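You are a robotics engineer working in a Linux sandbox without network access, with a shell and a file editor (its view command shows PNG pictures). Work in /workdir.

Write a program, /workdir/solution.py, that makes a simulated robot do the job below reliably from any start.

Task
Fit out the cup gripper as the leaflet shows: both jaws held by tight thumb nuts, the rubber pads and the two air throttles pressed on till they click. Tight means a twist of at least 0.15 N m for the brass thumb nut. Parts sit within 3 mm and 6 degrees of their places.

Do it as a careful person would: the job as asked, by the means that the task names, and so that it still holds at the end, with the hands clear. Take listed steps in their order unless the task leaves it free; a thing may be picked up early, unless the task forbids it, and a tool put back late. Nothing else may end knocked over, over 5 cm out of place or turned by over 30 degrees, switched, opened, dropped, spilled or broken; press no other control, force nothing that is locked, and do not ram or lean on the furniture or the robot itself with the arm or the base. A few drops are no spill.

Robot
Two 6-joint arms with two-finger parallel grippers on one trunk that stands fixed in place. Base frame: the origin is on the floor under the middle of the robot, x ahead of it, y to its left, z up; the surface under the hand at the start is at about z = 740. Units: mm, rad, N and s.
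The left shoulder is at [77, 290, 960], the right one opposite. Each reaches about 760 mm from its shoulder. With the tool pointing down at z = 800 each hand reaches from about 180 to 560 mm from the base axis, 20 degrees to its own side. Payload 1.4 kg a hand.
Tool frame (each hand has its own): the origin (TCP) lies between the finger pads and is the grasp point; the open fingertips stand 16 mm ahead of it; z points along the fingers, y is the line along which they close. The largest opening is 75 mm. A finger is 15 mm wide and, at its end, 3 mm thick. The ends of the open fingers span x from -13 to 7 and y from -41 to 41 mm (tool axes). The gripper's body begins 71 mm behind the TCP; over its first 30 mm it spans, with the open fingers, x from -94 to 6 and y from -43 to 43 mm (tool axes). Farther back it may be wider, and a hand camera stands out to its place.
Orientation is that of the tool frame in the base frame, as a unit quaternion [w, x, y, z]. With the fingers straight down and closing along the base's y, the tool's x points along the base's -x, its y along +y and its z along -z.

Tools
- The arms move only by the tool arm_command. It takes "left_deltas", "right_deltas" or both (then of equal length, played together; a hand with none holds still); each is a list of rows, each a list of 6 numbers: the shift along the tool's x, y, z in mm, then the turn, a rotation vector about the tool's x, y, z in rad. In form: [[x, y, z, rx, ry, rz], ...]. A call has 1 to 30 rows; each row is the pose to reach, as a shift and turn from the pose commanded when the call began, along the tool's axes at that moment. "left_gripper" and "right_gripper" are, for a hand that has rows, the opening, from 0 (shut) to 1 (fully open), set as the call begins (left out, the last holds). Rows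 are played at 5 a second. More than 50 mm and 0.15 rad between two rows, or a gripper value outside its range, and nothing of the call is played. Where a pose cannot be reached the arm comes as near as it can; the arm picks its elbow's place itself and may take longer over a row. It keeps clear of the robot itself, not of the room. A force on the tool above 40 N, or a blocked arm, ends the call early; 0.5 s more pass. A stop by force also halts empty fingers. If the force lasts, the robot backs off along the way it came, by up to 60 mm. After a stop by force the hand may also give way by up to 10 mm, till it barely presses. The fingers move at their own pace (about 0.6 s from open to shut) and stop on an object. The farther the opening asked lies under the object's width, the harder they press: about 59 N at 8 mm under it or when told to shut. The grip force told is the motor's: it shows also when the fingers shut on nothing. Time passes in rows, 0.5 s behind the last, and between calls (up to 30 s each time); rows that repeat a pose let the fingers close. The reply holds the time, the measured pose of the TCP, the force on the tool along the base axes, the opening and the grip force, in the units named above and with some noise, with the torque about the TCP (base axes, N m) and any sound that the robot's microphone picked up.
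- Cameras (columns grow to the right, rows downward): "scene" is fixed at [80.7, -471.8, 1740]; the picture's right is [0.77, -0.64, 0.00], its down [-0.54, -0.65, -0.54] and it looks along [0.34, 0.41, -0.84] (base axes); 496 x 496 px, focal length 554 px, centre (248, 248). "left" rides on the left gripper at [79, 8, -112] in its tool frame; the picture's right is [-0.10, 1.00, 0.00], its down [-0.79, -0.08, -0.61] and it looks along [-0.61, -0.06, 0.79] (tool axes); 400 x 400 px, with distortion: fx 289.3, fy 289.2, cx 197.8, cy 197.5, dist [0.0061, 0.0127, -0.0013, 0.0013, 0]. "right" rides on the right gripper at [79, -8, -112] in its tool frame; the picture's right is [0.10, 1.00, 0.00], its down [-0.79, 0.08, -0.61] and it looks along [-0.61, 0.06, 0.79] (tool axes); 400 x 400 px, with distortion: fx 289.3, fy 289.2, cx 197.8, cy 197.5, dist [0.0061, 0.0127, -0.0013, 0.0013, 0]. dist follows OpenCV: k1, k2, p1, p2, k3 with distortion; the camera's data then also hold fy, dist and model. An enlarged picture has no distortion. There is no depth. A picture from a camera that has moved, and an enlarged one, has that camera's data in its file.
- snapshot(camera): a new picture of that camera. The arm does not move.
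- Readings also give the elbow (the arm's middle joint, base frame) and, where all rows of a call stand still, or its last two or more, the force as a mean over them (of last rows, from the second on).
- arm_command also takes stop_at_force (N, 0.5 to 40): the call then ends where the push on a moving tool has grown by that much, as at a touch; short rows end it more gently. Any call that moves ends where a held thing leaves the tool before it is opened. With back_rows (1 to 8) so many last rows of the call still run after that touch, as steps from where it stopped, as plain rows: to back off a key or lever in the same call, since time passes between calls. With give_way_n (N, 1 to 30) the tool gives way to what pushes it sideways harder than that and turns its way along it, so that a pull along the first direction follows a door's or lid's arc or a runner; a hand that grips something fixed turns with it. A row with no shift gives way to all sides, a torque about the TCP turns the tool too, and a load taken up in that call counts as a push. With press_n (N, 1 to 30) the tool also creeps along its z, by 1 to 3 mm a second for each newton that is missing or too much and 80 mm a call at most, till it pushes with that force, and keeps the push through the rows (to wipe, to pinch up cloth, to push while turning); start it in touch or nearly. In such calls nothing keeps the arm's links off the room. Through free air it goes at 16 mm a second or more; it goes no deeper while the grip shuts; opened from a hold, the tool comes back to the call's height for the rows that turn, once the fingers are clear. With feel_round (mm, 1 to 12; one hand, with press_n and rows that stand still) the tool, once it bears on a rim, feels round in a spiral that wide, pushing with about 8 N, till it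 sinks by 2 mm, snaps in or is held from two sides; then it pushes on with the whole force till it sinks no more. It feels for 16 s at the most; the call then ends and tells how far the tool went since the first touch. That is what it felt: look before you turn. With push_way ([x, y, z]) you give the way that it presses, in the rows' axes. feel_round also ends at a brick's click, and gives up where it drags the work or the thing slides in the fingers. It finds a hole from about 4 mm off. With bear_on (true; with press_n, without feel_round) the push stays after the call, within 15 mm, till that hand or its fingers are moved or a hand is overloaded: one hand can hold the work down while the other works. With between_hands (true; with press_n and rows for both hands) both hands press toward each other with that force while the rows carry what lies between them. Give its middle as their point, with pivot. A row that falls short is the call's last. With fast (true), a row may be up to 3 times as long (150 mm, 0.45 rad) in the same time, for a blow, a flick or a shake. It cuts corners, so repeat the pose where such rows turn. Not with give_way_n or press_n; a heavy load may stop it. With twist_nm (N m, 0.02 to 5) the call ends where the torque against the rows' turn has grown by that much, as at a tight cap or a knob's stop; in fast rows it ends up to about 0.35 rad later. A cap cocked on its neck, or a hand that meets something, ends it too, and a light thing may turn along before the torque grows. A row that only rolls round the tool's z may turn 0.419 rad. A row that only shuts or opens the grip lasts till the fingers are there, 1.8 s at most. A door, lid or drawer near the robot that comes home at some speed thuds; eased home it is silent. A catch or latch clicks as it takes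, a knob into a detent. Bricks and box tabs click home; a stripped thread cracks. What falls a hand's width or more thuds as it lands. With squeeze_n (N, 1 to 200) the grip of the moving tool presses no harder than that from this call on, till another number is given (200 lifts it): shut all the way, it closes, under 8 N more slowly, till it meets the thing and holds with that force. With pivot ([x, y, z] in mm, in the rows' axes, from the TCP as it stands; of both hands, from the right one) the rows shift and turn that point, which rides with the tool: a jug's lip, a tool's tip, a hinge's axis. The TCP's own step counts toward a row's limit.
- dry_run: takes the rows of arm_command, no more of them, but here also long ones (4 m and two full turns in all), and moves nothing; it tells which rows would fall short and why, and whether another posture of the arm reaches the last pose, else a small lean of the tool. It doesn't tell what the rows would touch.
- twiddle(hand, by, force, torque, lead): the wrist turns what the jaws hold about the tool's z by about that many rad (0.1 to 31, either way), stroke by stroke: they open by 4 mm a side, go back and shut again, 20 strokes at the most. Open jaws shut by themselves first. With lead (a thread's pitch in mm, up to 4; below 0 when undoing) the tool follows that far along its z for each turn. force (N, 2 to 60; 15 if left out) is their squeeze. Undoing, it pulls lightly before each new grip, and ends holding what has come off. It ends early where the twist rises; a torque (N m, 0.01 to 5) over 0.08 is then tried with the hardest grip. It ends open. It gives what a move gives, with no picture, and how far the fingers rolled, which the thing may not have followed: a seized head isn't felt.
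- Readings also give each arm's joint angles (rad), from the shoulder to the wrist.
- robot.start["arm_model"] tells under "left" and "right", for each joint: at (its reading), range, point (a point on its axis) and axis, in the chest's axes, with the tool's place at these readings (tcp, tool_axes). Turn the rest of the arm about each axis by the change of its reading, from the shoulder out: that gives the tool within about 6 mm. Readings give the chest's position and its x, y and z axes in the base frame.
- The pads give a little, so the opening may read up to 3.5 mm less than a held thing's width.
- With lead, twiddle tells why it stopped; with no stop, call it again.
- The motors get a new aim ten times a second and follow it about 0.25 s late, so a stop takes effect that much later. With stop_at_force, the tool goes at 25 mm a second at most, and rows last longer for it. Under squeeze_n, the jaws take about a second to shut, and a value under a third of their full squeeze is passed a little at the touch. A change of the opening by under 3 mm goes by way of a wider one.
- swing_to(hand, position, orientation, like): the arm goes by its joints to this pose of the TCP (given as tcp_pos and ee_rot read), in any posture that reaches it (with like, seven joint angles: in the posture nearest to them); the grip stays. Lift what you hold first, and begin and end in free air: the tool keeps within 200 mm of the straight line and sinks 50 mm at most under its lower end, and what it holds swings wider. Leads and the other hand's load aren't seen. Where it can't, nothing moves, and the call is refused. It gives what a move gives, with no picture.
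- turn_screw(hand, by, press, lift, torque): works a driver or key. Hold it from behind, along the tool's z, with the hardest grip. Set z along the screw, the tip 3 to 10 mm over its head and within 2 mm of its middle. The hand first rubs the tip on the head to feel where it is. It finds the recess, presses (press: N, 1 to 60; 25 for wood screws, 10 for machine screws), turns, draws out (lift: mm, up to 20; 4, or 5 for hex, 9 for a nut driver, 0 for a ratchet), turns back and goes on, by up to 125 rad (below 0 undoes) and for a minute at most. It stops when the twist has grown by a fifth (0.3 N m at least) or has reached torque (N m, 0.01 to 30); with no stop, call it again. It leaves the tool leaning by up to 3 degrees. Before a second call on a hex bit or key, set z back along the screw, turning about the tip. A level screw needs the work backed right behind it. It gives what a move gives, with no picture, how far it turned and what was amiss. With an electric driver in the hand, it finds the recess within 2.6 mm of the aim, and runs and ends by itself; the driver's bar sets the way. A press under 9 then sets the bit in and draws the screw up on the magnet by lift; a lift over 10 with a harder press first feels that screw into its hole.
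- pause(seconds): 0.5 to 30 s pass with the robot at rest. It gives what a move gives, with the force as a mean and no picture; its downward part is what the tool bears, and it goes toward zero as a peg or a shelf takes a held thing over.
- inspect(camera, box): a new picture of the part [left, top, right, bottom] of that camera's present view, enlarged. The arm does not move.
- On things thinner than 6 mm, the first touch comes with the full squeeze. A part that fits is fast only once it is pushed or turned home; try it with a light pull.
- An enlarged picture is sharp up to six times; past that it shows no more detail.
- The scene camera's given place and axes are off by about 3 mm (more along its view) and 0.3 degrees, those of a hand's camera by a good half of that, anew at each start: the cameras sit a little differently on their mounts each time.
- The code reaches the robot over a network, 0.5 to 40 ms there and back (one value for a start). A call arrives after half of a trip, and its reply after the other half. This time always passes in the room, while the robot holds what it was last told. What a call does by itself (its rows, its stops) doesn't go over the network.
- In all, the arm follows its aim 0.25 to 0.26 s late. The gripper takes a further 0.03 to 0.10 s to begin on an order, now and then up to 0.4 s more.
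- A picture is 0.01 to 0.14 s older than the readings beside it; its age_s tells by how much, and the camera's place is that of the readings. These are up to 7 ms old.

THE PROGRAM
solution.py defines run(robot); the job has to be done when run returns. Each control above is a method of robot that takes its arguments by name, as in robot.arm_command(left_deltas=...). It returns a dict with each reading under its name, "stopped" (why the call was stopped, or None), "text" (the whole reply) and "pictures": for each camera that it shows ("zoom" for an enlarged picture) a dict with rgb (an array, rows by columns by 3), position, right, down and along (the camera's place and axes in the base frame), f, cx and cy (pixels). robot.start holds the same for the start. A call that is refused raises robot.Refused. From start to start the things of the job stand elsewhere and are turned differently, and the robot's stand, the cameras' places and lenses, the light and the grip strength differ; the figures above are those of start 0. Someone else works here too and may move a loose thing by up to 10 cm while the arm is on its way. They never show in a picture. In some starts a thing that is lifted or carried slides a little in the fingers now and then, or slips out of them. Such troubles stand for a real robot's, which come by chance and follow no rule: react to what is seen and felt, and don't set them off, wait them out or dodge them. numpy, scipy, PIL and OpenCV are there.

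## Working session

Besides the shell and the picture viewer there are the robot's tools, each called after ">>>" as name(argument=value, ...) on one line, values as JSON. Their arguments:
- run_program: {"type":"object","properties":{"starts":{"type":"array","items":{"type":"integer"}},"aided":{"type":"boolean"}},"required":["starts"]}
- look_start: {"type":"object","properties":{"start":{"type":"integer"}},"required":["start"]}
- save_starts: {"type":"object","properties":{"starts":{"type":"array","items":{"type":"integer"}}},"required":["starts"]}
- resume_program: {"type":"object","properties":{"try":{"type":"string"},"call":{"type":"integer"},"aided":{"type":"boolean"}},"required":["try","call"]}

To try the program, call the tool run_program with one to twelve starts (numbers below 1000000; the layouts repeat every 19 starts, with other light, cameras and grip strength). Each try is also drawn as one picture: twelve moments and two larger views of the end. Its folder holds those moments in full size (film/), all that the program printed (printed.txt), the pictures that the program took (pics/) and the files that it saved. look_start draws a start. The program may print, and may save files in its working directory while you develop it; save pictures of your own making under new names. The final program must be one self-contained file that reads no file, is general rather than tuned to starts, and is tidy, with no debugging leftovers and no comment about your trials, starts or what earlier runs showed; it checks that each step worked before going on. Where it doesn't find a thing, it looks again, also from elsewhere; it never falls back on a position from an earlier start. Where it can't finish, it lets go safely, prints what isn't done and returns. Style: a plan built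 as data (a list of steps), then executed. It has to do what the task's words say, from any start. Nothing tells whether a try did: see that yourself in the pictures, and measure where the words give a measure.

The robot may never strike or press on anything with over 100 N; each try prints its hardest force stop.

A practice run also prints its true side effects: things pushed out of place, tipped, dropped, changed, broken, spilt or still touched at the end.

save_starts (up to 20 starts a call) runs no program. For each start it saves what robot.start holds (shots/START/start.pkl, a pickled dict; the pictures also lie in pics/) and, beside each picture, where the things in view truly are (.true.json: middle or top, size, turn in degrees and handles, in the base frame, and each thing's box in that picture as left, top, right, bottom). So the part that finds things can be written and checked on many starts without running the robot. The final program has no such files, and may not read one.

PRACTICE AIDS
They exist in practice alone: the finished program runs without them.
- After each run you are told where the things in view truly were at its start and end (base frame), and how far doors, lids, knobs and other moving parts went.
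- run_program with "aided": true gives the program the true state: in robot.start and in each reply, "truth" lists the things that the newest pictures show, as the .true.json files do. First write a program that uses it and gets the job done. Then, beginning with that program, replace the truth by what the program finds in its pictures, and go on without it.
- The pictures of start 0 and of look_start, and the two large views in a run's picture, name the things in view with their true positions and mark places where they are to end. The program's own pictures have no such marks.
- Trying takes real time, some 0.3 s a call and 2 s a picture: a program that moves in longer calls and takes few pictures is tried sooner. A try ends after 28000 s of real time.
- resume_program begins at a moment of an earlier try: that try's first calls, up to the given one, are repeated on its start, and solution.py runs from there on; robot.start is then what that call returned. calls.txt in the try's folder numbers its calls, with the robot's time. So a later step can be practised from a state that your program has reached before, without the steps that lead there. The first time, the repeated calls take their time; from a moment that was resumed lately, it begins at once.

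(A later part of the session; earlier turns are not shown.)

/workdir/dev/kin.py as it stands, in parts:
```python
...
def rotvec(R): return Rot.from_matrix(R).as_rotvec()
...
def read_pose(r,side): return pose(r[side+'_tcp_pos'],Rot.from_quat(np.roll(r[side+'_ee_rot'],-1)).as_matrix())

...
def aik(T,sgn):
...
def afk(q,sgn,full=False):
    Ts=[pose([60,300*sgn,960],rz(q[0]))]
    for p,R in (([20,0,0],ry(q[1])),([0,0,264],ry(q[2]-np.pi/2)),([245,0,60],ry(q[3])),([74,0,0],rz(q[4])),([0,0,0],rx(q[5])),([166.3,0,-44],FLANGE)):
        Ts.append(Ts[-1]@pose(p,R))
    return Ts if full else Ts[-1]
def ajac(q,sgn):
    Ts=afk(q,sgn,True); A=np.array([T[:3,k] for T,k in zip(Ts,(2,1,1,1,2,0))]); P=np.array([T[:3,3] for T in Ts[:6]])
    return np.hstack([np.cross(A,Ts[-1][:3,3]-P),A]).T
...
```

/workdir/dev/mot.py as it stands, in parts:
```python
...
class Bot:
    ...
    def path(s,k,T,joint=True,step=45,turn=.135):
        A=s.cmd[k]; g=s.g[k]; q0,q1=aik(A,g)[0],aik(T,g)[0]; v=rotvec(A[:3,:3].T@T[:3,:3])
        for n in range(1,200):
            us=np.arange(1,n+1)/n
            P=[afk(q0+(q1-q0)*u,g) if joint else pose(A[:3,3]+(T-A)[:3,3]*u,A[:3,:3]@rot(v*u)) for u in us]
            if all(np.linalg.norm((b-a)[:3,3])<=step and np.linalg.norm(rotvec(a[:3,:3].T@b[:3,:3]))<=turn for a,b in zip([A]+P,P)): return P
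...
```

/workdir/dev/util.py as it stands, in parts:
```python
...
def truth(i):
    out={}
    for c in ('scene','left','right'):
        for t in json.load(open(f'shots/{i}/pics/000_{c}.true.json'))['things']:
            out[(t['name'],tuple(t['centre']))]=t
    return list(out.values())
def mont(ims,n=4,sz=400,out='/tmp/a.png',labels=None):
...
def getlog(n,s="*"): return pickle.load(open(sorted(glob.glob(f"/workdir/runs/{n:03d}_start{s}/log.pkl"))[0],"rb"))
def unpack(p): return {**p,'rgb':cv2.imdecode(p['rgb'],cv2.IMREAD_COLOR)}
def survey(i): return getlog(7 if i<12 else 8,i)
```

```bash
cd /workdir; cat > /tmp/t.py <<'E'
import sys; sys.path.insert(0,'dev')
from util import *; from kin import *
ims=[]
for st in (5,8):
    L=getlog(11,st); A=[];Q=[]
    for l in L:
        j=np.array(l['r']['right_joint angles'])[[0,1,3,4,5,6]]; q=np.array([j[0],j[1],j[2],j[3],np.pi/2-j[4],j[5]]); T=read_pose(l['r'],'right'); F=afk(q,-1)
        W=np.r_[np.ones(3)/.15,np.ones(3)/.001]; e=np.r_[(T-F)[:3,3],rotvec(T[:3,:3]@F[:3,:3].T)]
        q=q+np.linalg.lstsq(np.vstack([ajac(q,-1)*W[:,None],np.eye(6)/.0006]),np.r_[e*W,np.zeros(6)],rcond=None)[0]
        A.append(aik(l['cmd']['right'],-1)[0]); Q.append(q)
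    print(e); A=np.array(A);Q=np.array(Q); Q=(Q-A[0])*1000; A=(A-A[0])*1000
    for j in range(6):
        im=np.full((260,260,3),255,np.uint8); f=lambda a,b:(int(130+a*6.5),int(130-b*6.5))
        for g in range(-20,21,5): cv2.line(im,f(g,-20),f(g,20),(220,220,220)); cv2.line(im,f(-20,g),f(20,g),(220,220,220))
        cv2.line(im,f(-20,-20),f(20,20),(150,150,150))
        for i in range(1,len(A)): cv2.line(im,f(A[i-1,j],Q[i-1,j]),f(A[i,j],Q[i,j]),(255-6*i,0,6*i)); cv2.circle(im,f(A[i,j],Q[i,j]),2,(255-6*i,0,6*i),-1)
        ims.append(im)
mont(ims,6,260)
E
python3 /tmp/t.py
```

```text
[-0.13  0.44  0.29  0.   -0.   -0.  ]
[-0.33  0.31 -0.21 -0.    0.   -0.  ]
```

View /tmp/a.png

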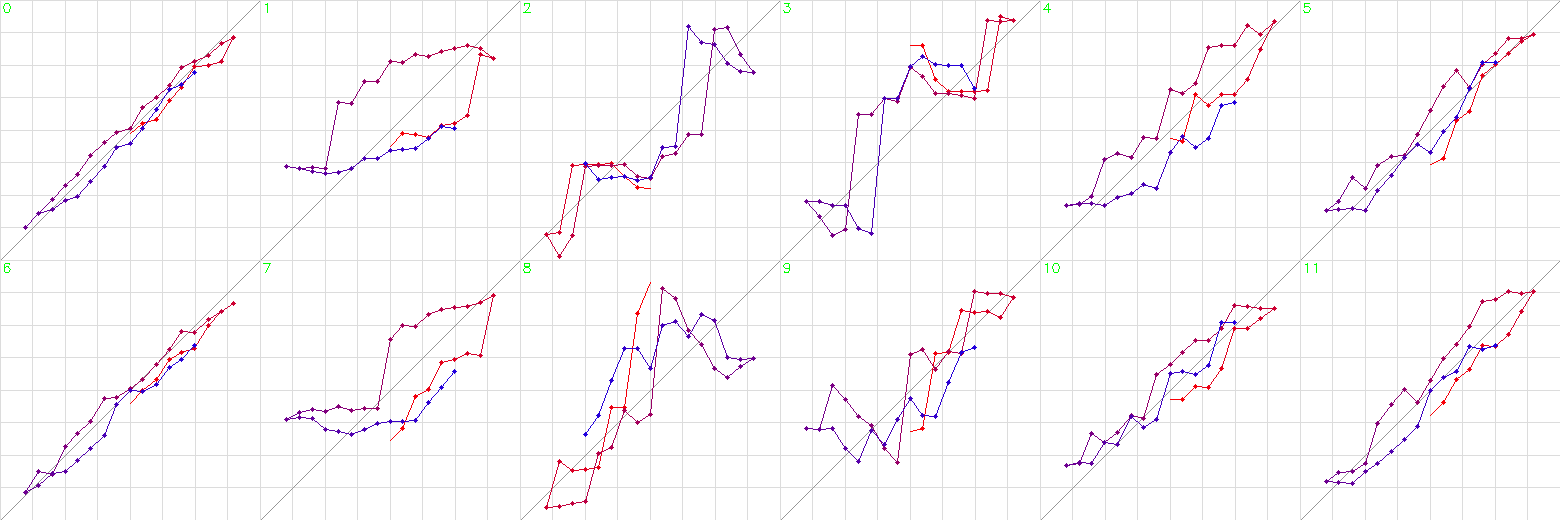

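```bash
cd /workdir; ls; ls dev runs; wc -l dev/*.py; cat dev/kin.py dev/mot.py
```

```text
dev
pics
runs
shots
solution.py
start0
dev:
bundle.py
fixm.py
fixposes.pkl
kin.py
mont.py
mot.py
util.py
vis.py

runs:
002_start1
003_start1
004_start18
005_start0
006_start1
006_start20
007_start0
007_start1
007_start10
007_start11
007_start2
007_start3
007_start4
007_start5
007_start6
007_start7
007_start8
007_start9
008_start12
008_start13
008_start14
008_start15
008_start16
008_start17
008_start18
009_start19
010_start5
011_start5
011_start8
   27 dev/bundle.py
   56 dev/fixm.py
   69 dev/kin.py
   11 dev/mont.py
   33 dev/mot.py
   32 dev/util.py
  129 dev/vis.py
  357 total
import numpy as np
from scipy.spatial.transform import Rotation as Rot

def rot(v): return Rot.from_rotvec(v).as_matrix()
def rotvec(R): return Rot.from_matrix(R).as_rotvec()
def rz(a): c,s=np.cos(a),np.sin(a); return np.array([[c,-s,0],[s,c,0],[0,0,1.]])
def ry(a): c,s=np.cos(a),np.sin(a); return np.array([[c,0,s],[0,1.,0],[-s,0,c]])
def rx(a): c,s=np.cos(a),np.sin(a); return np.array([[1.,0,0],[0,c,-s],[0,s,c]])
def pose(p=(0,0,0),R=None):
    T=np.eye(4); T[:3,3]=p
    if R is not None: T[:3,:3]=R
    return T
def inv(T): return pose(-T[:3,:3].T@T[:3,3],T[:3,:3].T)
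def apply(T,P): return np.asarray(P,float)@T[:3,:3].T+T[:3,3]
DOWN=np.diag([-1.,1,-1])
def attitude(yaw,tilt): return rz(yaw)@ry(-tilt)@DOWN
def quat(R): return np.roll(Rot.from_matrix(R).as_quat(),1)
def read_pose(r,side): return pose(r[side+'_tcp_pos'],Rot.from_quat(np.roll(r[side+'_ee_rot'],-1)).as_matrix())

class Kin:
    """geometric angles: az, shoulder, elbow, wrist pitch, wrist yaw, roll"""
    def __init__(s,start,side):
        m=start['arm_model'][side]
        C=pose(start['chest position'],np.array(start['chest axes']).T)
        k=[0,1,3,4,5,6]
        s.P=apply(C,np.array(m['point'])[k]); s.A=np.array(m['axis'])[k]@C[:3,:3].T
        s.A/=np.linalg.norm(s.A,axis=1)[:,None]
        s.at=np.array(m['at'])[k]; s.range=np.array(m['range'])[k]
        s.T0=C@pose(m['tcp'],Rot.from_matrix(np.array(m['tool_axes']).T).as_matrix())
    def fk(s,q,full=False):
        T=np.eye(4); P=[];A=[]
        for p,a,d in zip(s.P,s.A,q-s.at):
            P.append(apply(T,p)); A.append(T[:3,:3]@a)
            R=rot(a*d); T=T@pose(p-R@p,R)
        T=T@s.T0
        return (T,np.array(P),np.array(A)) if full else T
    def jac(s,q):
        T,P,A=s.fk(q,True)
        return np.hstack([np.cross(A,T[:3,3]-P),A]).T
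    def ik(s,T,q=None):
        q=(s.at if q is None else q).copy()
        for i in range(60):
            F=s.fk(q); e=np.r_[T[:3,3]-F[:3,3],200*rotvec(T[:3,:3]@F[:3,:3].T)]
            if np.abs(e).max()<1e-3: break
            J=s.jac(q); J[3:]*=200
            d=np.linalg.solve(J.T@J+30*np.eye(6),J.T@e)
            q=np.clip(q+d*min(1,0.4/np.abs(d).max()),s.range[:,0],s.range[:,1])
        return q,np.linalg.norm(e)

FLANGE=np.array([[0,0,1.],[0,1,0],[-1,0,0]])
def aik(T,sgn):
    R=T[:3,:3]; w=T[:3,3]+R@[-44,0,-166.3]-[60,300*sgn,960]
    az=np.arctan2(w[1],w[0]); M=rz(-az)@R@FLANGE.T
    ph=np.arctan2(-M[2,0],M[0,0]); a5=np.arcsin(M[1,0]); a6=np.arctan2(-M[1,2],M[1,1])
    r=np.hypot(w[0],w[1])-20-74*np.cos(ph); z=w[2]+74*np.sin(ph); d=np.hypot(r,z)
    c=(d*d-264**2-252.24**2)/(2*264*252.24)
    b=np.arccos(np.clip(c,-1,1)); q2=np.arctan2(r,z)-np.arctan2(252.24*np.sin(b),264+252.24*np.cos(b))
    q3=b+0.2402; q4=ph-q2-q3+np.pi/2
    return np.array([az,q2,q3,q4,a5,a6]),d
def afk(q,sgn,full=False):
    Ts=[pose([60,300*sgn,960],rz(q[0]))]
    for p,R in (([20,0,0],ry(q[1])),([0,0,264],ry(q[2]-np.pi/2)),([245,0,60],ry(q[3])),([74,0,0],rz(q[4])),([0,0,0],rx(q[5])),([166.3,0,-44],FLANGE)):
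        Ts.append(Ts[-1]@pose(p,R))
    return Ts if full else Ts[-1]
def ajac(q,sgn):
    Ts=afk(q,sgn,True); A=np.array([T[:3,k] for T,k in zip(Ts,(2,1,1,1,2,0))]); P=np.array([T[:3,3] for T in Ts[:6]])
    return np.hstack([np.cross(A,Ts[-1][:3,3]-P),A]).T
def ok(T,sgn):
    q,d=aik(T,sgn); return d<510 and abs(q[3])<1.48 and abs(q[4])<1.45 and abs(q[5])<2.0

import pickle,time,cv2
def pack(p): return {**p,'rgb':cv2.imencode('.png',p['rgb'])[1]}
class Bot:
    def __init__(s,robot):
        s.robot=robot; s.r=robot.start; s.g={'left':1,'right':-1}; s.cmd={k:read_pose(s.r,k) for k in s.g}; s.log=[]
    def play(s,paths,**kw):
        n=max(map(len,paths.values()))
        for i in range(0,n,30):
            a={}
            for k,P in paths.items():
                P=(P+[P[-1]]*n)[:n][i:i+30]; I=inv(s.cmd[k])
                a[k+'_deltas']=[np.r_[(I@T)[:3,3],rotvec((I@T)[:3,:3])].tolist() for T in P]; s.cmd[k]=P[-1]
            s.r=s.robot.arm_command(**a,**kw)
            if s.r['stopped']: print('STOP',s.r['stopped']); break
        return s.r
    def path(s,k,T,joint=True,step=45,turn=.135):
        A=s.cmd[k]; g=s.g[k]; q0,q1=aik(A,g)[0],aik(T,g)[0]; v=rotvec(A[:3,:3].T@T[:3,:3])
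        for n in range(1,200):
            us=np.arange(1,n+1)/n
            P=[afk(q0+(q1-q0)*u,g) if joint else pose(A[:3,3]+(T-A)[:3,3]*u,A[:3,:3]@rot(v*u)) for u in us]
            if all(np.linalg.norm((b-a)[:3,3])<=step and np.linalg.norm(rotvec(a[:3,:3].T@b[:3,:3]))<=turn for a,b in zip([A]+P,P)): return P
    def go(s,joint=True,step=45,opts={},**t): return s.play({k:s.path(k,T,joint,step) for k,T in t.items()},**opts)
    def pic(s,cam,box=None):
        n=496 if cam=='scene' else 400
        return s.robot.inspect(camera=cam,box=[float(b) for b in (box if box is not None else [0,0,n,n])])['pictures']['zoom']
    def keep(s,tag,pics,**kw): s.log.append(dict(tag=tag,r={k:v for k,v in s.r.items() if k not in('pictures','text')},pics=[pack(p) for p in pics],cmd=dict(s.cmd),**kw))
    def save(s): pickle.dump(s.log,open('log.pkl','wb'))
def proj(p,X):
    d=np.array(X)-p['position']; z=d@p['along']; return np.stack([p['cx']+p['f']*(d@p['right'])/z,p['cy']+p['f']*(d@p['down'])/z],-1)
def around(p,X):
    uv=proj(p,X); lo,hi=uv.min(0),uv.max(0); c=(lo+hi)/2; n=p['rgb'].shape[0]; h=min(n/2,max(hi-lo)/2); c=np.clip(c,h,n-h)
    return [c[0]-h,c[1]-h,c[0]+h,c[1]+h]
```

```bash
cd /workdir; cat dev/vis.py dev/fixm.py dev/util.py
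```

```text
import cv2, numpy as np
from scipy.spatial import ConvexHull
from kin import *

def unit(v): v=np.asarray(v,float); return v/(np.linalg.norm(v,axis=-1,keepdims=True)+1e-12)

def tint(rgb,name):
    r,g,b=np.moveaxis(np.asarray(rgb,np.float32),-1,0); s=r+g+b+30
    if name=='blue': v=(b-r)/s/0.25
    elif name=='red': v=((r-g)/s-0.1)/0.2
    elif name=='brass': v=((g-b)/s-0.07)/0.12
    elif name=='dark': return -np.log(s/30)/1.2
    return np.clip(v,0,1)

class Hull:
    """A convex solid that only hides things."""
    def __init__(s,points): s.planes=np.unique(ConvexHull(points).equations.round(6),axis=0)
    def hides(s,eye,P,slack):
        a=s.planes[:,:3]@eye+s.planes[:,3]+slack; d=(P-eye)@s.planes[:,:3].T
        t=-a/np.where(np.abs(d)<1e-9,1e-9,d)
        return np.maximum(np.where(d<0,t,0).max(1),0)<np.minimum(np.where(d>=0,t,1).min(1),1)

class Block(Hull):
    def __init__(s,corners,z0,z1,bevel,colour,n=10,foot=True):
        s.C=np.array(corners,float); s.z=(z0,z1); s.bevel=bevel; s.colour=colour; s.n=n
        t=unit(np.roll(s.C,-1,0)-s.C); m=len(t); side=np.c_[t[:,1],-t[:,0],np.zeros(m)]
        s.planes=np.vstack([np.c_[side,-(side[:,:2]*s.C).sum(1)],[0,0,-1,z0],[0,0,1,-z1]])
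        prev=np.roll(side,1,0)
        core=s.C-bevel*((side+prev)/(1+(side*prev).sum(1))[:,None])[:,:2]
        lo=np.c_[core,np.full(m,z0+bevel)]; hi=np.c_[core,np.full(m,z1-bevel)]; up=np.tile([0,0,1.],(m,1))
        A=np.vstack([hi,lo,lo]); B=np.vstack([np.roll(hi,-1,0),hi,np.roll(lo,-1,0)])
        F1=np.vstack([side,side,side]); F2=np.vstack([up,prev,-up])
        n=np.broadcast_to(n,m); cnt=np.r_[n,4*(n*np.roll(n,1)>0),n*foot]
        k=np.repeat(np.arange(len(A)),cnt); u=np.concatenate([(np.arange(c)+.5)/max(c,1) for c in cnt])
        s.P=A[k]+(B-A)[k]*u[:,None]; s.T=unit(B-A)[k]; s.F1=F1[k]; s.F2=F2[k]
    def outline(s,eye): return silhouette(s.P,s.T,s.F1,s.F2,s.bevel,eye)

def silhouette(P,T,F1,F2,bevel,eye):
    v=unit(P-eye); N=unit(np.cross(T,v)); N*=np.sign((N*(F1+F2)).sum(1))[:,None]
    return P+bevel*N,N,(F1*v).sum(1)*(F2*v).sum(1)<0

def box(x0,x1,y0,y1,*a,**k): return Block([(x0,y0),(x1,y0),(x1,y1),(x0,y1)],*a,**k)

class Drum:
    def __init__(s,x,y,r,z0,z1,bevel,colour,n=24,parts='tsf'):
        s.c=np.array([x,y],float); s.r=r; s.z=(z0,z1); s.bevel=bevel; s.colour=colour; s.n=n; s.parts=parts
    def outline(s,eye):
        a=(np.arange(s.n)+.5)*2*np.pi/s.n; rad=np.c_[np.cos(a),np.sin(a),0*a]; tan=np.c_[-np.sin(a),np.cos(a),0*a]
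        r=s.r-s.bevel; z0,z1=s.z[0]+s.bevel,s.z[1]-s.bevel; up=np.tile([0,0,1.],(s.n,1)); out=[]
        if 'o' in s.parts:
            P,N,_=silhouette(np.r_[s.c,z1]+r*rad,tan,rad,rad,0,eye); out.append((P,N,np.ones(s.n,bool)))
        if 't' in s.parts: out.append(silhouette(np.r_[s.c,z1]+r*rad,tan,rad,up,s.bevel,eye))
        if 'f' in s.parts: out.append(silhouette(np.r_[s.c,z0]+r*rad,tan,rad,-up,s.bevel,eye))
        if 's' in s.parts:
            d=eye[:2]-s.c; m=max(2,s.n//4); z=z0+(z1-z0)*(np.arange(m)+.5)/m
            for g in (1,-1):
                b=np.arctan2(d[1],d[0])+g*np.arccos(min(1,s.r/np.hypot(*d))); N=np.tile([np.cos(b),np.sin(b),0],(m,1))
                out.append((np.c_[s.c+s.r*N[:,:2],z],N,np.full(m,np.hypot(*d)>s.r)))
        return [np.concatenate(x) for x in zip(*out)]
    def hides(s,eye,P,slack):
        if s.z[1]-s.z[0]<=2*max(slack,0.01): return np.zeros(len(P),bool)
        d=P-eye; o=eye[:2]-s.c; a=(d[:,:2]**2).sum(1)+1e-12; b=d[:,:2]@o; disc=b*b-a*(o@o-(s.r-slack)**2); w=np.sqrt(np.maximum(disc,0))
        dz=np.where(np.abs(d[:,2])<1e-9,1e-9,d[:,2]); t0=(s.z[0]+slack-eye[2])/dz; t1=(s.z[1]-slack-eye[2])/dz
        return (disc>0)&(np.maximum.reduce([(-b-w)/a,np.minimum(t0,t1),0*a])<np.minimum.reduce([(-b+w)/a,np.maximum(t0,t1),0*a+1]))

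class View:
    def __init__(s,p):
        s.rgb=p['rgb']; s.f=p['f']; s.c=np.array([p['cx'],p['cy']])-OFF; s.size=p['rgb'].shape[0]
        s.T=pose(p['position'],Rot.from_matrix(np.array([p['right'],p['down'],p['along']]).T).as_matrix())
        s.img=cv2.GaussianBlur(s.rgb.astype(np.float32),(0,0),0.7)
    def px(s,X): return s.c+s.f*X[...,:2]/np.maximum(X[...,2:],1)
    def at(s,uv): uv=np.asarray(uv,np.float32); return cv2.remap(s.img,uv[...,0],uv[...,1],cv2.INTER_LINEAR,borderMode=cv2.BORDER_REPLICATE)
OFF=0.5

def outlines(model,eye):
    o=[(m.outline(eye),i) for i,m in enumerate(model) if m.colour]
    return [np.concatenate(x) for x in zip(*[(P,N,v,np.full(len(P),i)) for (P,N,v),i in o])]

def visible(view,model,T,screens=(),margin=2):
    """T: object in camera. screens: (solids, pose in camera)"""
    eye=inv(T)[:3,3]; P,N,ok,own=outlines(model,eye); X=apply(T,P); uv=view.px(X)
    ok=ok&(X[:,2]>20)&(uv>3).all(1)&(uv<view.size-4).all(1)
    k=np.flatnonzero(ok); P,N,own,X=P[k],N[k],own[k],X[k]; ok=np.ones(len(k),bool)
    step=N*(margin*X[:,2:]/view.f)
    for i,m in enumerate(model): ok&=~(m.hides(eye,P,0.6)&(own!=i))
    for solids,S in screens:
        M=inv(S)@T; e=inv(S)[:3,3]
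        for m in solids: ok&=~m.hides(e,apply(M,P),0)
    return k[ok],P[ok],N[ok],own[ok]

def edges(view,model,T,reach,screens=()):
    k,P,N,own=visible(view,model,T,screens)
    if not len(k): return k,P,np.zeros((0,2)),np.zeros(0),np.zeros(0),own
    uv=view.px(apply(T,P)); n=unit((N@T[:3,:3].T)[:,:2]); t=n[:,::-1]*[1,-1]
    s=np.arange(-int(reach)-3,int(reach)+3.1,0.5); line=uv[:,None]+s[None,:,None]*n[:,None]
    prof=sum(view.at(line+o*t[:,None]) for o in (-1,0,1))/3
    g=np.linalg.norm(prof[:,4:]-prof[:,:-4],axis=2)[:,2:-2]; s=s[4:-4]
    w=np.minimum(g/40,1)
    colours=np.array([m.colour or '' for m in model])[own]
    for c in set(colours)-{'any'}:
        v=tint(prof[colours==c],c); w[colours==c]=np.clip((v[:,:-8]-v[:,8:])/0.4,0,1)*np.minimum(g[colours==c]/15,1)
    peak=(g[:,1:-1]>=g[:,:-2])&(g[:,1:-1]>g[:,2:])
    score=peak*(w*np.sqrt(g)*np.exp(-(s/reach)**2))[:,1:-1]; j=score.argmax(1)+1; i=np.arange(len(j))
    a,b,c=g[i,j-1],g[i,j],g[i,j+1]; off=s[j]+0.5*np.clip(0.5*(a-c)/np.minimum(a-2*b+c,-1e-6),-1,1)
    return k,P,n,(uv*n).sum(1)+off,w[i,j]*(score.max(1)>0),own

def fit(views,model,T,sig=(10,0.1),reaches=(12,8,5,3,2,2),screens=(),centre=(0,0,0)):
    """Refine T (object in the camera frame)."""
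    T0=T; C=pose(centre); x=np.zeros(6); W=1/np.r_[np.broadcast_to(sig[0],3),np.broadcast_to(sig[1],3)]**2
    at=lambda x:T0@C@pose(x[:3],rot(x[3:]))@inv(C)
    for reach in reaches:
        E=[(v,)+edges(v,model,T,reach,screens)[1:5] for v in views]
        for _ in range(4):
            H=np.diag(W); b=-W*x; res=[]
            for v,P,n,d,w in E:
                X=apply(T,P); r=d-(v.px(X)*n).sum(1)
                G=(np.c_[n,-(n*X[:,:2]).sum(1)/X[:,2]]*(v.f/X[:,2:]))@T0[:3,:3]
                J=np.c_[G,np.cross((P-centre)@rot(x[3:]).T,G)]
                u=w/(1+(r/(0.35*reach))**2)**2/(0.35*reach)**2
                H=H+J.T@(J*u[:,None]); b=b+J.T@(u*r); res.append(np.where(w>0.15,np.abs(r),9))
            x=x+np.linalg.solve(H,b); T=at(x)
    res=np.concatenate(res)
    return T,(res<1.2).mean() if len(res) else 0,len(res),np.linalg.inv(H)

def draw(view,model,T,screens=(),sc=2,reach=2):
    im=cv2.resize((255*(view.rgb/255.)**0.7).astype(np.uint8),None,fx=sc,fy=sc,interpolation=cv2.INTER_CUBIC)
    k,P,n,d,w,own=edges(view,model,T,reach,screens); uv=view.px(apply(T,P)); r=d-(uv*n).sum(1)
    for p,ri,wi in zip(uv,r,w): cv2.circle(im,tuple(np.round(((p+.5)*sc-.5)*16).astype(int).tolist()),20,(0,255,0) if abs(ri)<1.2 and wi>.15 else (255,0,255),-1,cv2.LINE_AA,4)
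    return im
from vis import *
D0=dict(px=106,py=83,pz=8,rx0=-80,rx1=-65,ry=62,rz=62,bx0=-3,bx1=96,by=59,bz=54,sx0=2,sx1=40,sy=33,sw=14,sz=62,stud=27,studz=84,dow=9.5,dowz=70,port=79,porty=33,disc=15,nipr=3.5,nipz=68,studr=3,dowr=3,bb=2,lw=35,lz0=34,lz1=49,scx=95,scy=72.5,scr=5.5)
def fixture(d):
    g=type('D',(),d)
    M=[box(-g.px,g.px,-g.py,g.py,0,g.pz,1,'blue',n=20),box(g.rx0,g.rx1,-g.ry,g.ry,g.pz,g.rz,1,'any',n=12,foot=False),box(g.bx0,g.bx1,-g.by,g.by,g.pz,g.bz,g.bb,'any',n=15,foot=False),
       box(g.bx0-0.1,g.bx0,-g.lw,g.lw,g.lz0,g.lz1,0,'dark',n=12)]
    for s,c in ((1,'blue'),(-1,'red')):
        y=s*g.sy
        M+=[box(g.sx0,g.sx1,y-g.sw,y+g.sw,g.bz,g.sz,0.6,'dark',n=8),Drum(g.stud,y,g.studr,g.sz,g.studz,1.2,'any',16,'ts'),Drum(g.dow,y,g.dowr,g.sz,g.dowz,1.2,'any',8,'ts'),
            Drum(g.port,s*g.porty,g.disc,g.bz+.1,g.bz+.1,0,c,32,'o'),Drum(g.port,s*g.porty,g.nipr,g.bz+4,g.nipz,1,'any',12,'ts'),Drum(g.port,s*g.porty,8,g.bz,g.bz+5,0,None)]
    return M
def mount(start,side):
    return inv(read_pose(start,side))@View(start['pictures'][side]).T
def fingers(w):
    out=[]
    for s in (1,-1):
        pts=[(x,s*(w/2+y),z) for x,y,z in [(4,0,17),(-4,0,17),(4,4,17),(-4,4,17),(8,0,0),(8,7,0),(8,0,-71),(8,24,-60),(-94,0,-71),(-94,10,-71)]]
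        out.append(Hull(pts))
    out.append(Hull([(x,y,z) for x in (-94,8) for y in (-60,60) for z in (-60,-130)]))
    return out
J0=dict(x0=-24,x1=12,w=12,h=14,n0=-6,n1=12,cx=-88,cy=-33,r0=41,r1=57,a0=52,a1=-47,p0x=-63,p0y=9,p1x=-113,p1y=9,pr=4,pz=30,pb=1.5,dow=-17,hr=3.6,dr=3.3,b=.3)
def jaw(d,s):
    g=type('D',(),d)
    def blk(C,n):
        C=np.array(C)*[1,s]
        if s<0: C=C[::-1]; n=np.roll(n[::-1],-1)
        return Block(C,0,g.h,g.b,'dark',n)
    M=[blk([(g.x0,-g.w),(g.x1,-g.w),(g.x1,g.w),(g.x0,g.w),(g.x0,g.n0)],[10,8,10,0,2]),blk([(-50,g.n0),(g.x0,g.n0),(g.x0,g.n1),(-52,g.n1)],[8,0,8,0])]
    a=np.radians(np.linspace(g.a1,g.a0,13)); at=lambda r,a:(g.cx+r*np.sin(a),g.cy+r*np.cos(a))
    for i in range(12): M.append(blk([at(g.r0,a[i]),at(g.r0,a[i+1]),at(g.r1,a[i+1]),at(g.r1,a[i])],[2,0,2,5*(i==0)]))
    M+=[Drum(x,s*y,g.pr,g.h,g.pz,g.pb,'any',16,'ts') for x,y in ((g.p0x,g.p0y),(g.p1x,g.p1y))]
    M+=[Drum(0,0,g.hr,g.h,g.h,0,'any',16,'o'),Drum(g.dow,0,g.dr,g.h,g.h,0,'any',16,'o')]
    return M
P0=dict(r=10,h=25,b=1.5,b0=.5)
def pad(d):
    g=type('D',(),d); return [Drum(0,0,g.r,12,g.h,g.b,'red',48,'ts'),Drum(0,0,g.r,0,14,g.b0,'red',48,'fs')]
N0=dict(r=10.7,z0=3,h=14,rb=9,hr=3.3)
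def nut(d):
    g=type('D',(),d); return [Drum(0,0,g.r,g.z0,g.h,0,'brass',64),Drum(0,0,g.rb,0,g.z0,0,None),Drum(0,0,g.hr,g.h,g.h,0,'any',24,'o')]
T0=dict(r=9,h=20.5,b=1.2,r2=7.2,h2=25.5,r3=5,z3=29.5,h3=35,b0=.3)
def thr(d,c):
    g=type('D',(),d); return [Drum(0,0,g.r,10,g.h,g.b,c,40,'ts'),Drum(0,0,g.r,0,11,g.b0,c,48,'fs'),Drum(0,0,g.r2,g.h,g.h2,.8,'any',16,'ts'),Drum(0,0,2,g.h2,g.z3,0,None),Drum(0,0,g.r3,g.z3,g.h3,.8,'any',20,'ts')]
class Loft(Hull):
    def __init__(s,lo,hi,n,tip,colour='dark'):
        A,B=np.array(lo,float),np.array(hi,float); Hull.__init__(s,np.vstack([A,B])); s.colour=colour; s.bevel=0
        F=unit(np.cross(np.roll(A,-1,0)-A,B-A)); F*=np.sign(((A-np.vstack([A,B]).mean(0))*F).sum(1))[:,None]
        E=[(A[i],B[i],F[i],F[i-1],n) for i in range(4)]+[(A[i],A[(i+1)%4],F[i],np.array([0,0,1.]),tip) for i in range(4)]
        s.P,s.T,s.F1,s.F2=map(np.array,zip(*[(a+(b-a)*(k+.5)/m,unit(b-a),f1,f2) for a,b,f1,f2,m in E for k in range(m)]))
    outline=Block.outline
G0=dict(z0=16,a0=-6.5,i0=.5,o0=3.7,a1=-18,i1=0,o1=6.2,a2=-30.5,i2=.7,o2=8,a3=-47,i3=2.2,o3=15.2,xf=7)
def fing(d,w=75):
    S=[(d['z0'],0),(3,1),(-11,2),(-30,3)]; M=[]
    for s in (1,-1):
        R=[[(x,s*(w/2+y),z) for x,y in ((d[f'a{k}'],d[f'i{k}']),(d['xf'],d[f'i{k}']),(d['xf'],d[f'o{k}']),(d[f'a{k}'],d[f'o{k}']))] for z,k in S]
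        M+=[Loft(R[k],R[k+1],10,4*(k==0)) for k in range(3)]
    return M
import json,cv2,numpy as np,pickle,glob,os
np.set_printoptions(precision=2,suppress=True,linewidth=170)
def load(p):
    p=p.replace('.png','').replace('.json','')
    d=json.load(open(p+'.json'))
    for k in ('position','right','down','along','dist'):
        if k in d: d[k]=np.array(d[k],float)
    d['rgb']=cv2.imread(p+'.png')[:,:,::-1].copy()
    return d
def ray(p,u,v):
    return p['right']*(u-p['cx'])/p['f']+p['down']*(v-p['cy'])/p.get('fy',p['f'])+p['along']
def onz(p,u,v,z):
    r=ray(p,u,v); return p['position']+r*(z-p['position'][2])/r[2]
def truth(i):
    out={}
    for c in ('scene','left','right'):
        for t in json.load(open(f'shots/{i}/pics/000_{c}.true.json'))['things']:
            out[(t['name'],tuple(t['centre']))]=t
    return list(out.values())
def mont(ims,n=4,sz=400,out='/tmp/a.png',labels=None):
    L=[]
    for i,im in enumerate(ims):
        h,w=im.shape[:2]; s=sz/max(h,w)
        if im.ndim==2: im=np.dstack([im]*3)
        im=cv2.resize(np.ascontiguousarray(im[:,:,::-1]).astype(np.uint8),(round(w*s),round(h*s)),interpolation=cv2.INTER_AREA if s<1 else cv2.INTER_CUBIC)
        c=np.zeros((sz,sz,3),np.uint8); c[:im.shape[0],:im.shape[1]]=im
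        cv2.putText(c,str(i if labels is None else labels[i]),(2,12),0,0.45,(0,255,0),1); L.append(c)
    while len(L)%n: L.append(np.zeros((sz,sz,3),np.uint8))
    cv2.imwrite(out,np.vstack([np.hstack(L[i:i+n]) for i in range(0,len(L),n)]))
def getlog(n,s="*"): return pickle.load(open(sorted(glob.glob(f"/workdir/runs/{n:03d}_start{s}/log.pkl"))[0],"rb"))
def unpack(p): return {**p,'rgb':cv2.imdecode(p['rgb'],cv2.IMREAD_COLOR)}
def survey(i): return getlog(7 if i<12 else 8,i)
```

View /workdir/start0/pics/000_scene.png

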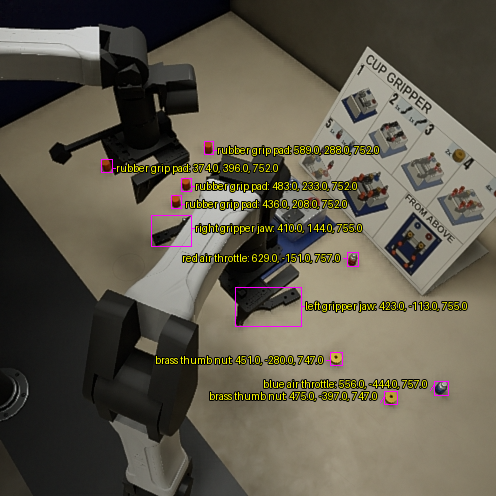

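```bash
cd /workdir; cat > /tmp/m.py <<'E'
import sys; sys.path.insert(0,'dev')
from util import *
L=getlog(9,19)
ims=[];lab=[]
for e in L:
    for p in e['pics']:
        ims.append(unpack(p)['rgb']); lab.append(str(e['tag'])[:30])
print(len(ims),lab)
mont(ims[:30],6,260,'/tmp/a.png',lab[:30])
L=survey(0); ims=[];lab=[]
for e in L:
    for p in e['pics']:
        ims.append(unpack(p)['rgb']); lab.append(str(e['tag'])[:30])
mont(ims,5,320,'/tmp/b.png',lab)
for t in truth(0): print(t)
E
python3 /tmp/m.py; ls runs/002_start1 runs/002_start1/pics | head -40
```

```text
69 ['hand', 'hand', 'hand', 'hand', 'hand', 'hand', 'hand', 'hand', 'hand', 'blue air throttle', 'blue air throttle', 'blue air throttle', 'blue air throttle', 'blue air throttle', 'blue air throttle', 'brass thumb nut', 'brass thumb nut', 'brass thumb nut', 'brass thumb nut', 'brass thumb nut', 'brass thumb nut', 'left gripper jaw', 'left gripper jaw', 'left gripper jaw', 'left gripper jaw', 'left gripper jaw', 'left gripper jaw', 'left gripper jaw', 'left gripper jaw', 'left gripper jaw', 'left gripper jaw', 'red air throttle', 'red air throttle', 'red air throttle', 'red air throttle', 'right gripper jaw', 'right gripper jaw', 'right gripper jaw', 'right gripper jaw', 'right gripper jaw', 'right gripper jaw', 'right gripper jaw', 'right gripper jaw', 'right gripper jaw', 'right gripper jaw', 'right gripper jaw', 'right gripper jaw', 'rubber grip pad', 'rubber grip pad', 'rubber grip pad', 'rubber grip pad', 'rubber grip pad', 'rubber grip pad', 'fingers', 'fingers', 'fingers', 'fingers', 'fingers', 'fingers', 'fingers', 'fingers', 'fingers', 'fingers', 'fingers', 'fingers', 'fingers', 'fingers', 'fingers', 'fingers']
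{'name': 'left gripper jaw', 'centre': [423.0, -113.0, 755.0], 'size': [35.0, 142.0, 30.0], 'yaw': -101.0, 'tilt': 0, 'foot_top_z': [740.0, 770.0], 'box': [192, 112, 241, 202]}
{'name': 'right gripper jaw', 'centre': [410.0, 144.0, 755.0], 'size': [35.0, 142.0, 30.0], 'yaw': 75.0, 'tilt': 0, 'foot_top_z': [740.0, 770.0], 'box': [358, 149, 402, 209]}
{'name': 'brass thumb nut', 'centre': [451.0, -280.0, 747.0], 'size': [21.0, 22.0, 14.0], 'yaw': 2.0, 'tilt': 0, 'foot_top_z': [740.0, 754.0], 'box': [92, 158, 109, 175]}
{'name': 'brass thumb nut', 'centre': [475.0, -397.0, 747.0], 'size': [21.0, 22.0, 14.0], 'yaw': 121.0, 'tilt': 0, 'foot_top_z': [740.0, 754.0], 'box': [10, 165, 30, 181]}
{'name': 'rubber grip pad', 'centre': [374.0, 396.0, 752.0], 'size': [20.0, 20.0, 25.0], 'yaw': -85.0, 'tilt': 0, 'foot_top_z': [740.0, 765.0]}
{'name': 'rubber grip pad', 'centre': [436.0, 208.0, 752.0], 'size': [20.0, 20.0, 25.0], 'yaw': -123.0, 'tilt': 0, 'foot_top_z': [740.0, 765.0]}
{'name': 'rubber grip pad', 'centre': [483.0, 233.0, 752.0], 'size': [20.0, 20.0, 25.0], 'yaw': -88.0, 'tilt': 0, 'foot_top_z': [740.0, 765.0]}
{'name': 'rubber grip pad', 'centre': [589.0, 288.0, 752.0], 'size': [20.0, 20.0, 25.0], 'yaw': 114.0, 'tilt': 0, 'foot_top_z': [740.0, 765.0]}
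{'name': 'blue air throttle', 'centre': [556.0, -444.0, 757.0], 'size': [18.0, 18.0, 35.0], 'yaw': -81.0, 'tilt': 0, 'foot_top_z': [740.0, 775.0], 'box': [-5, 205, 12, 225]}
{'name': 'red air throttle', 'centre': [629.0, -151.0, 757.0], 'size': [18.0, 18.0, 35.0], 'yaw': -8.0, 'tilt': 0, 'foot_top_z': [740.0, 775.0], 'box': [176, 248, 186, 268]}
runs/002_start1:
pics

runs/002_start1/pics:
000_left.json
000_left.png
000_right.json
000_right.png
000_scene.json
000_scene.png
```

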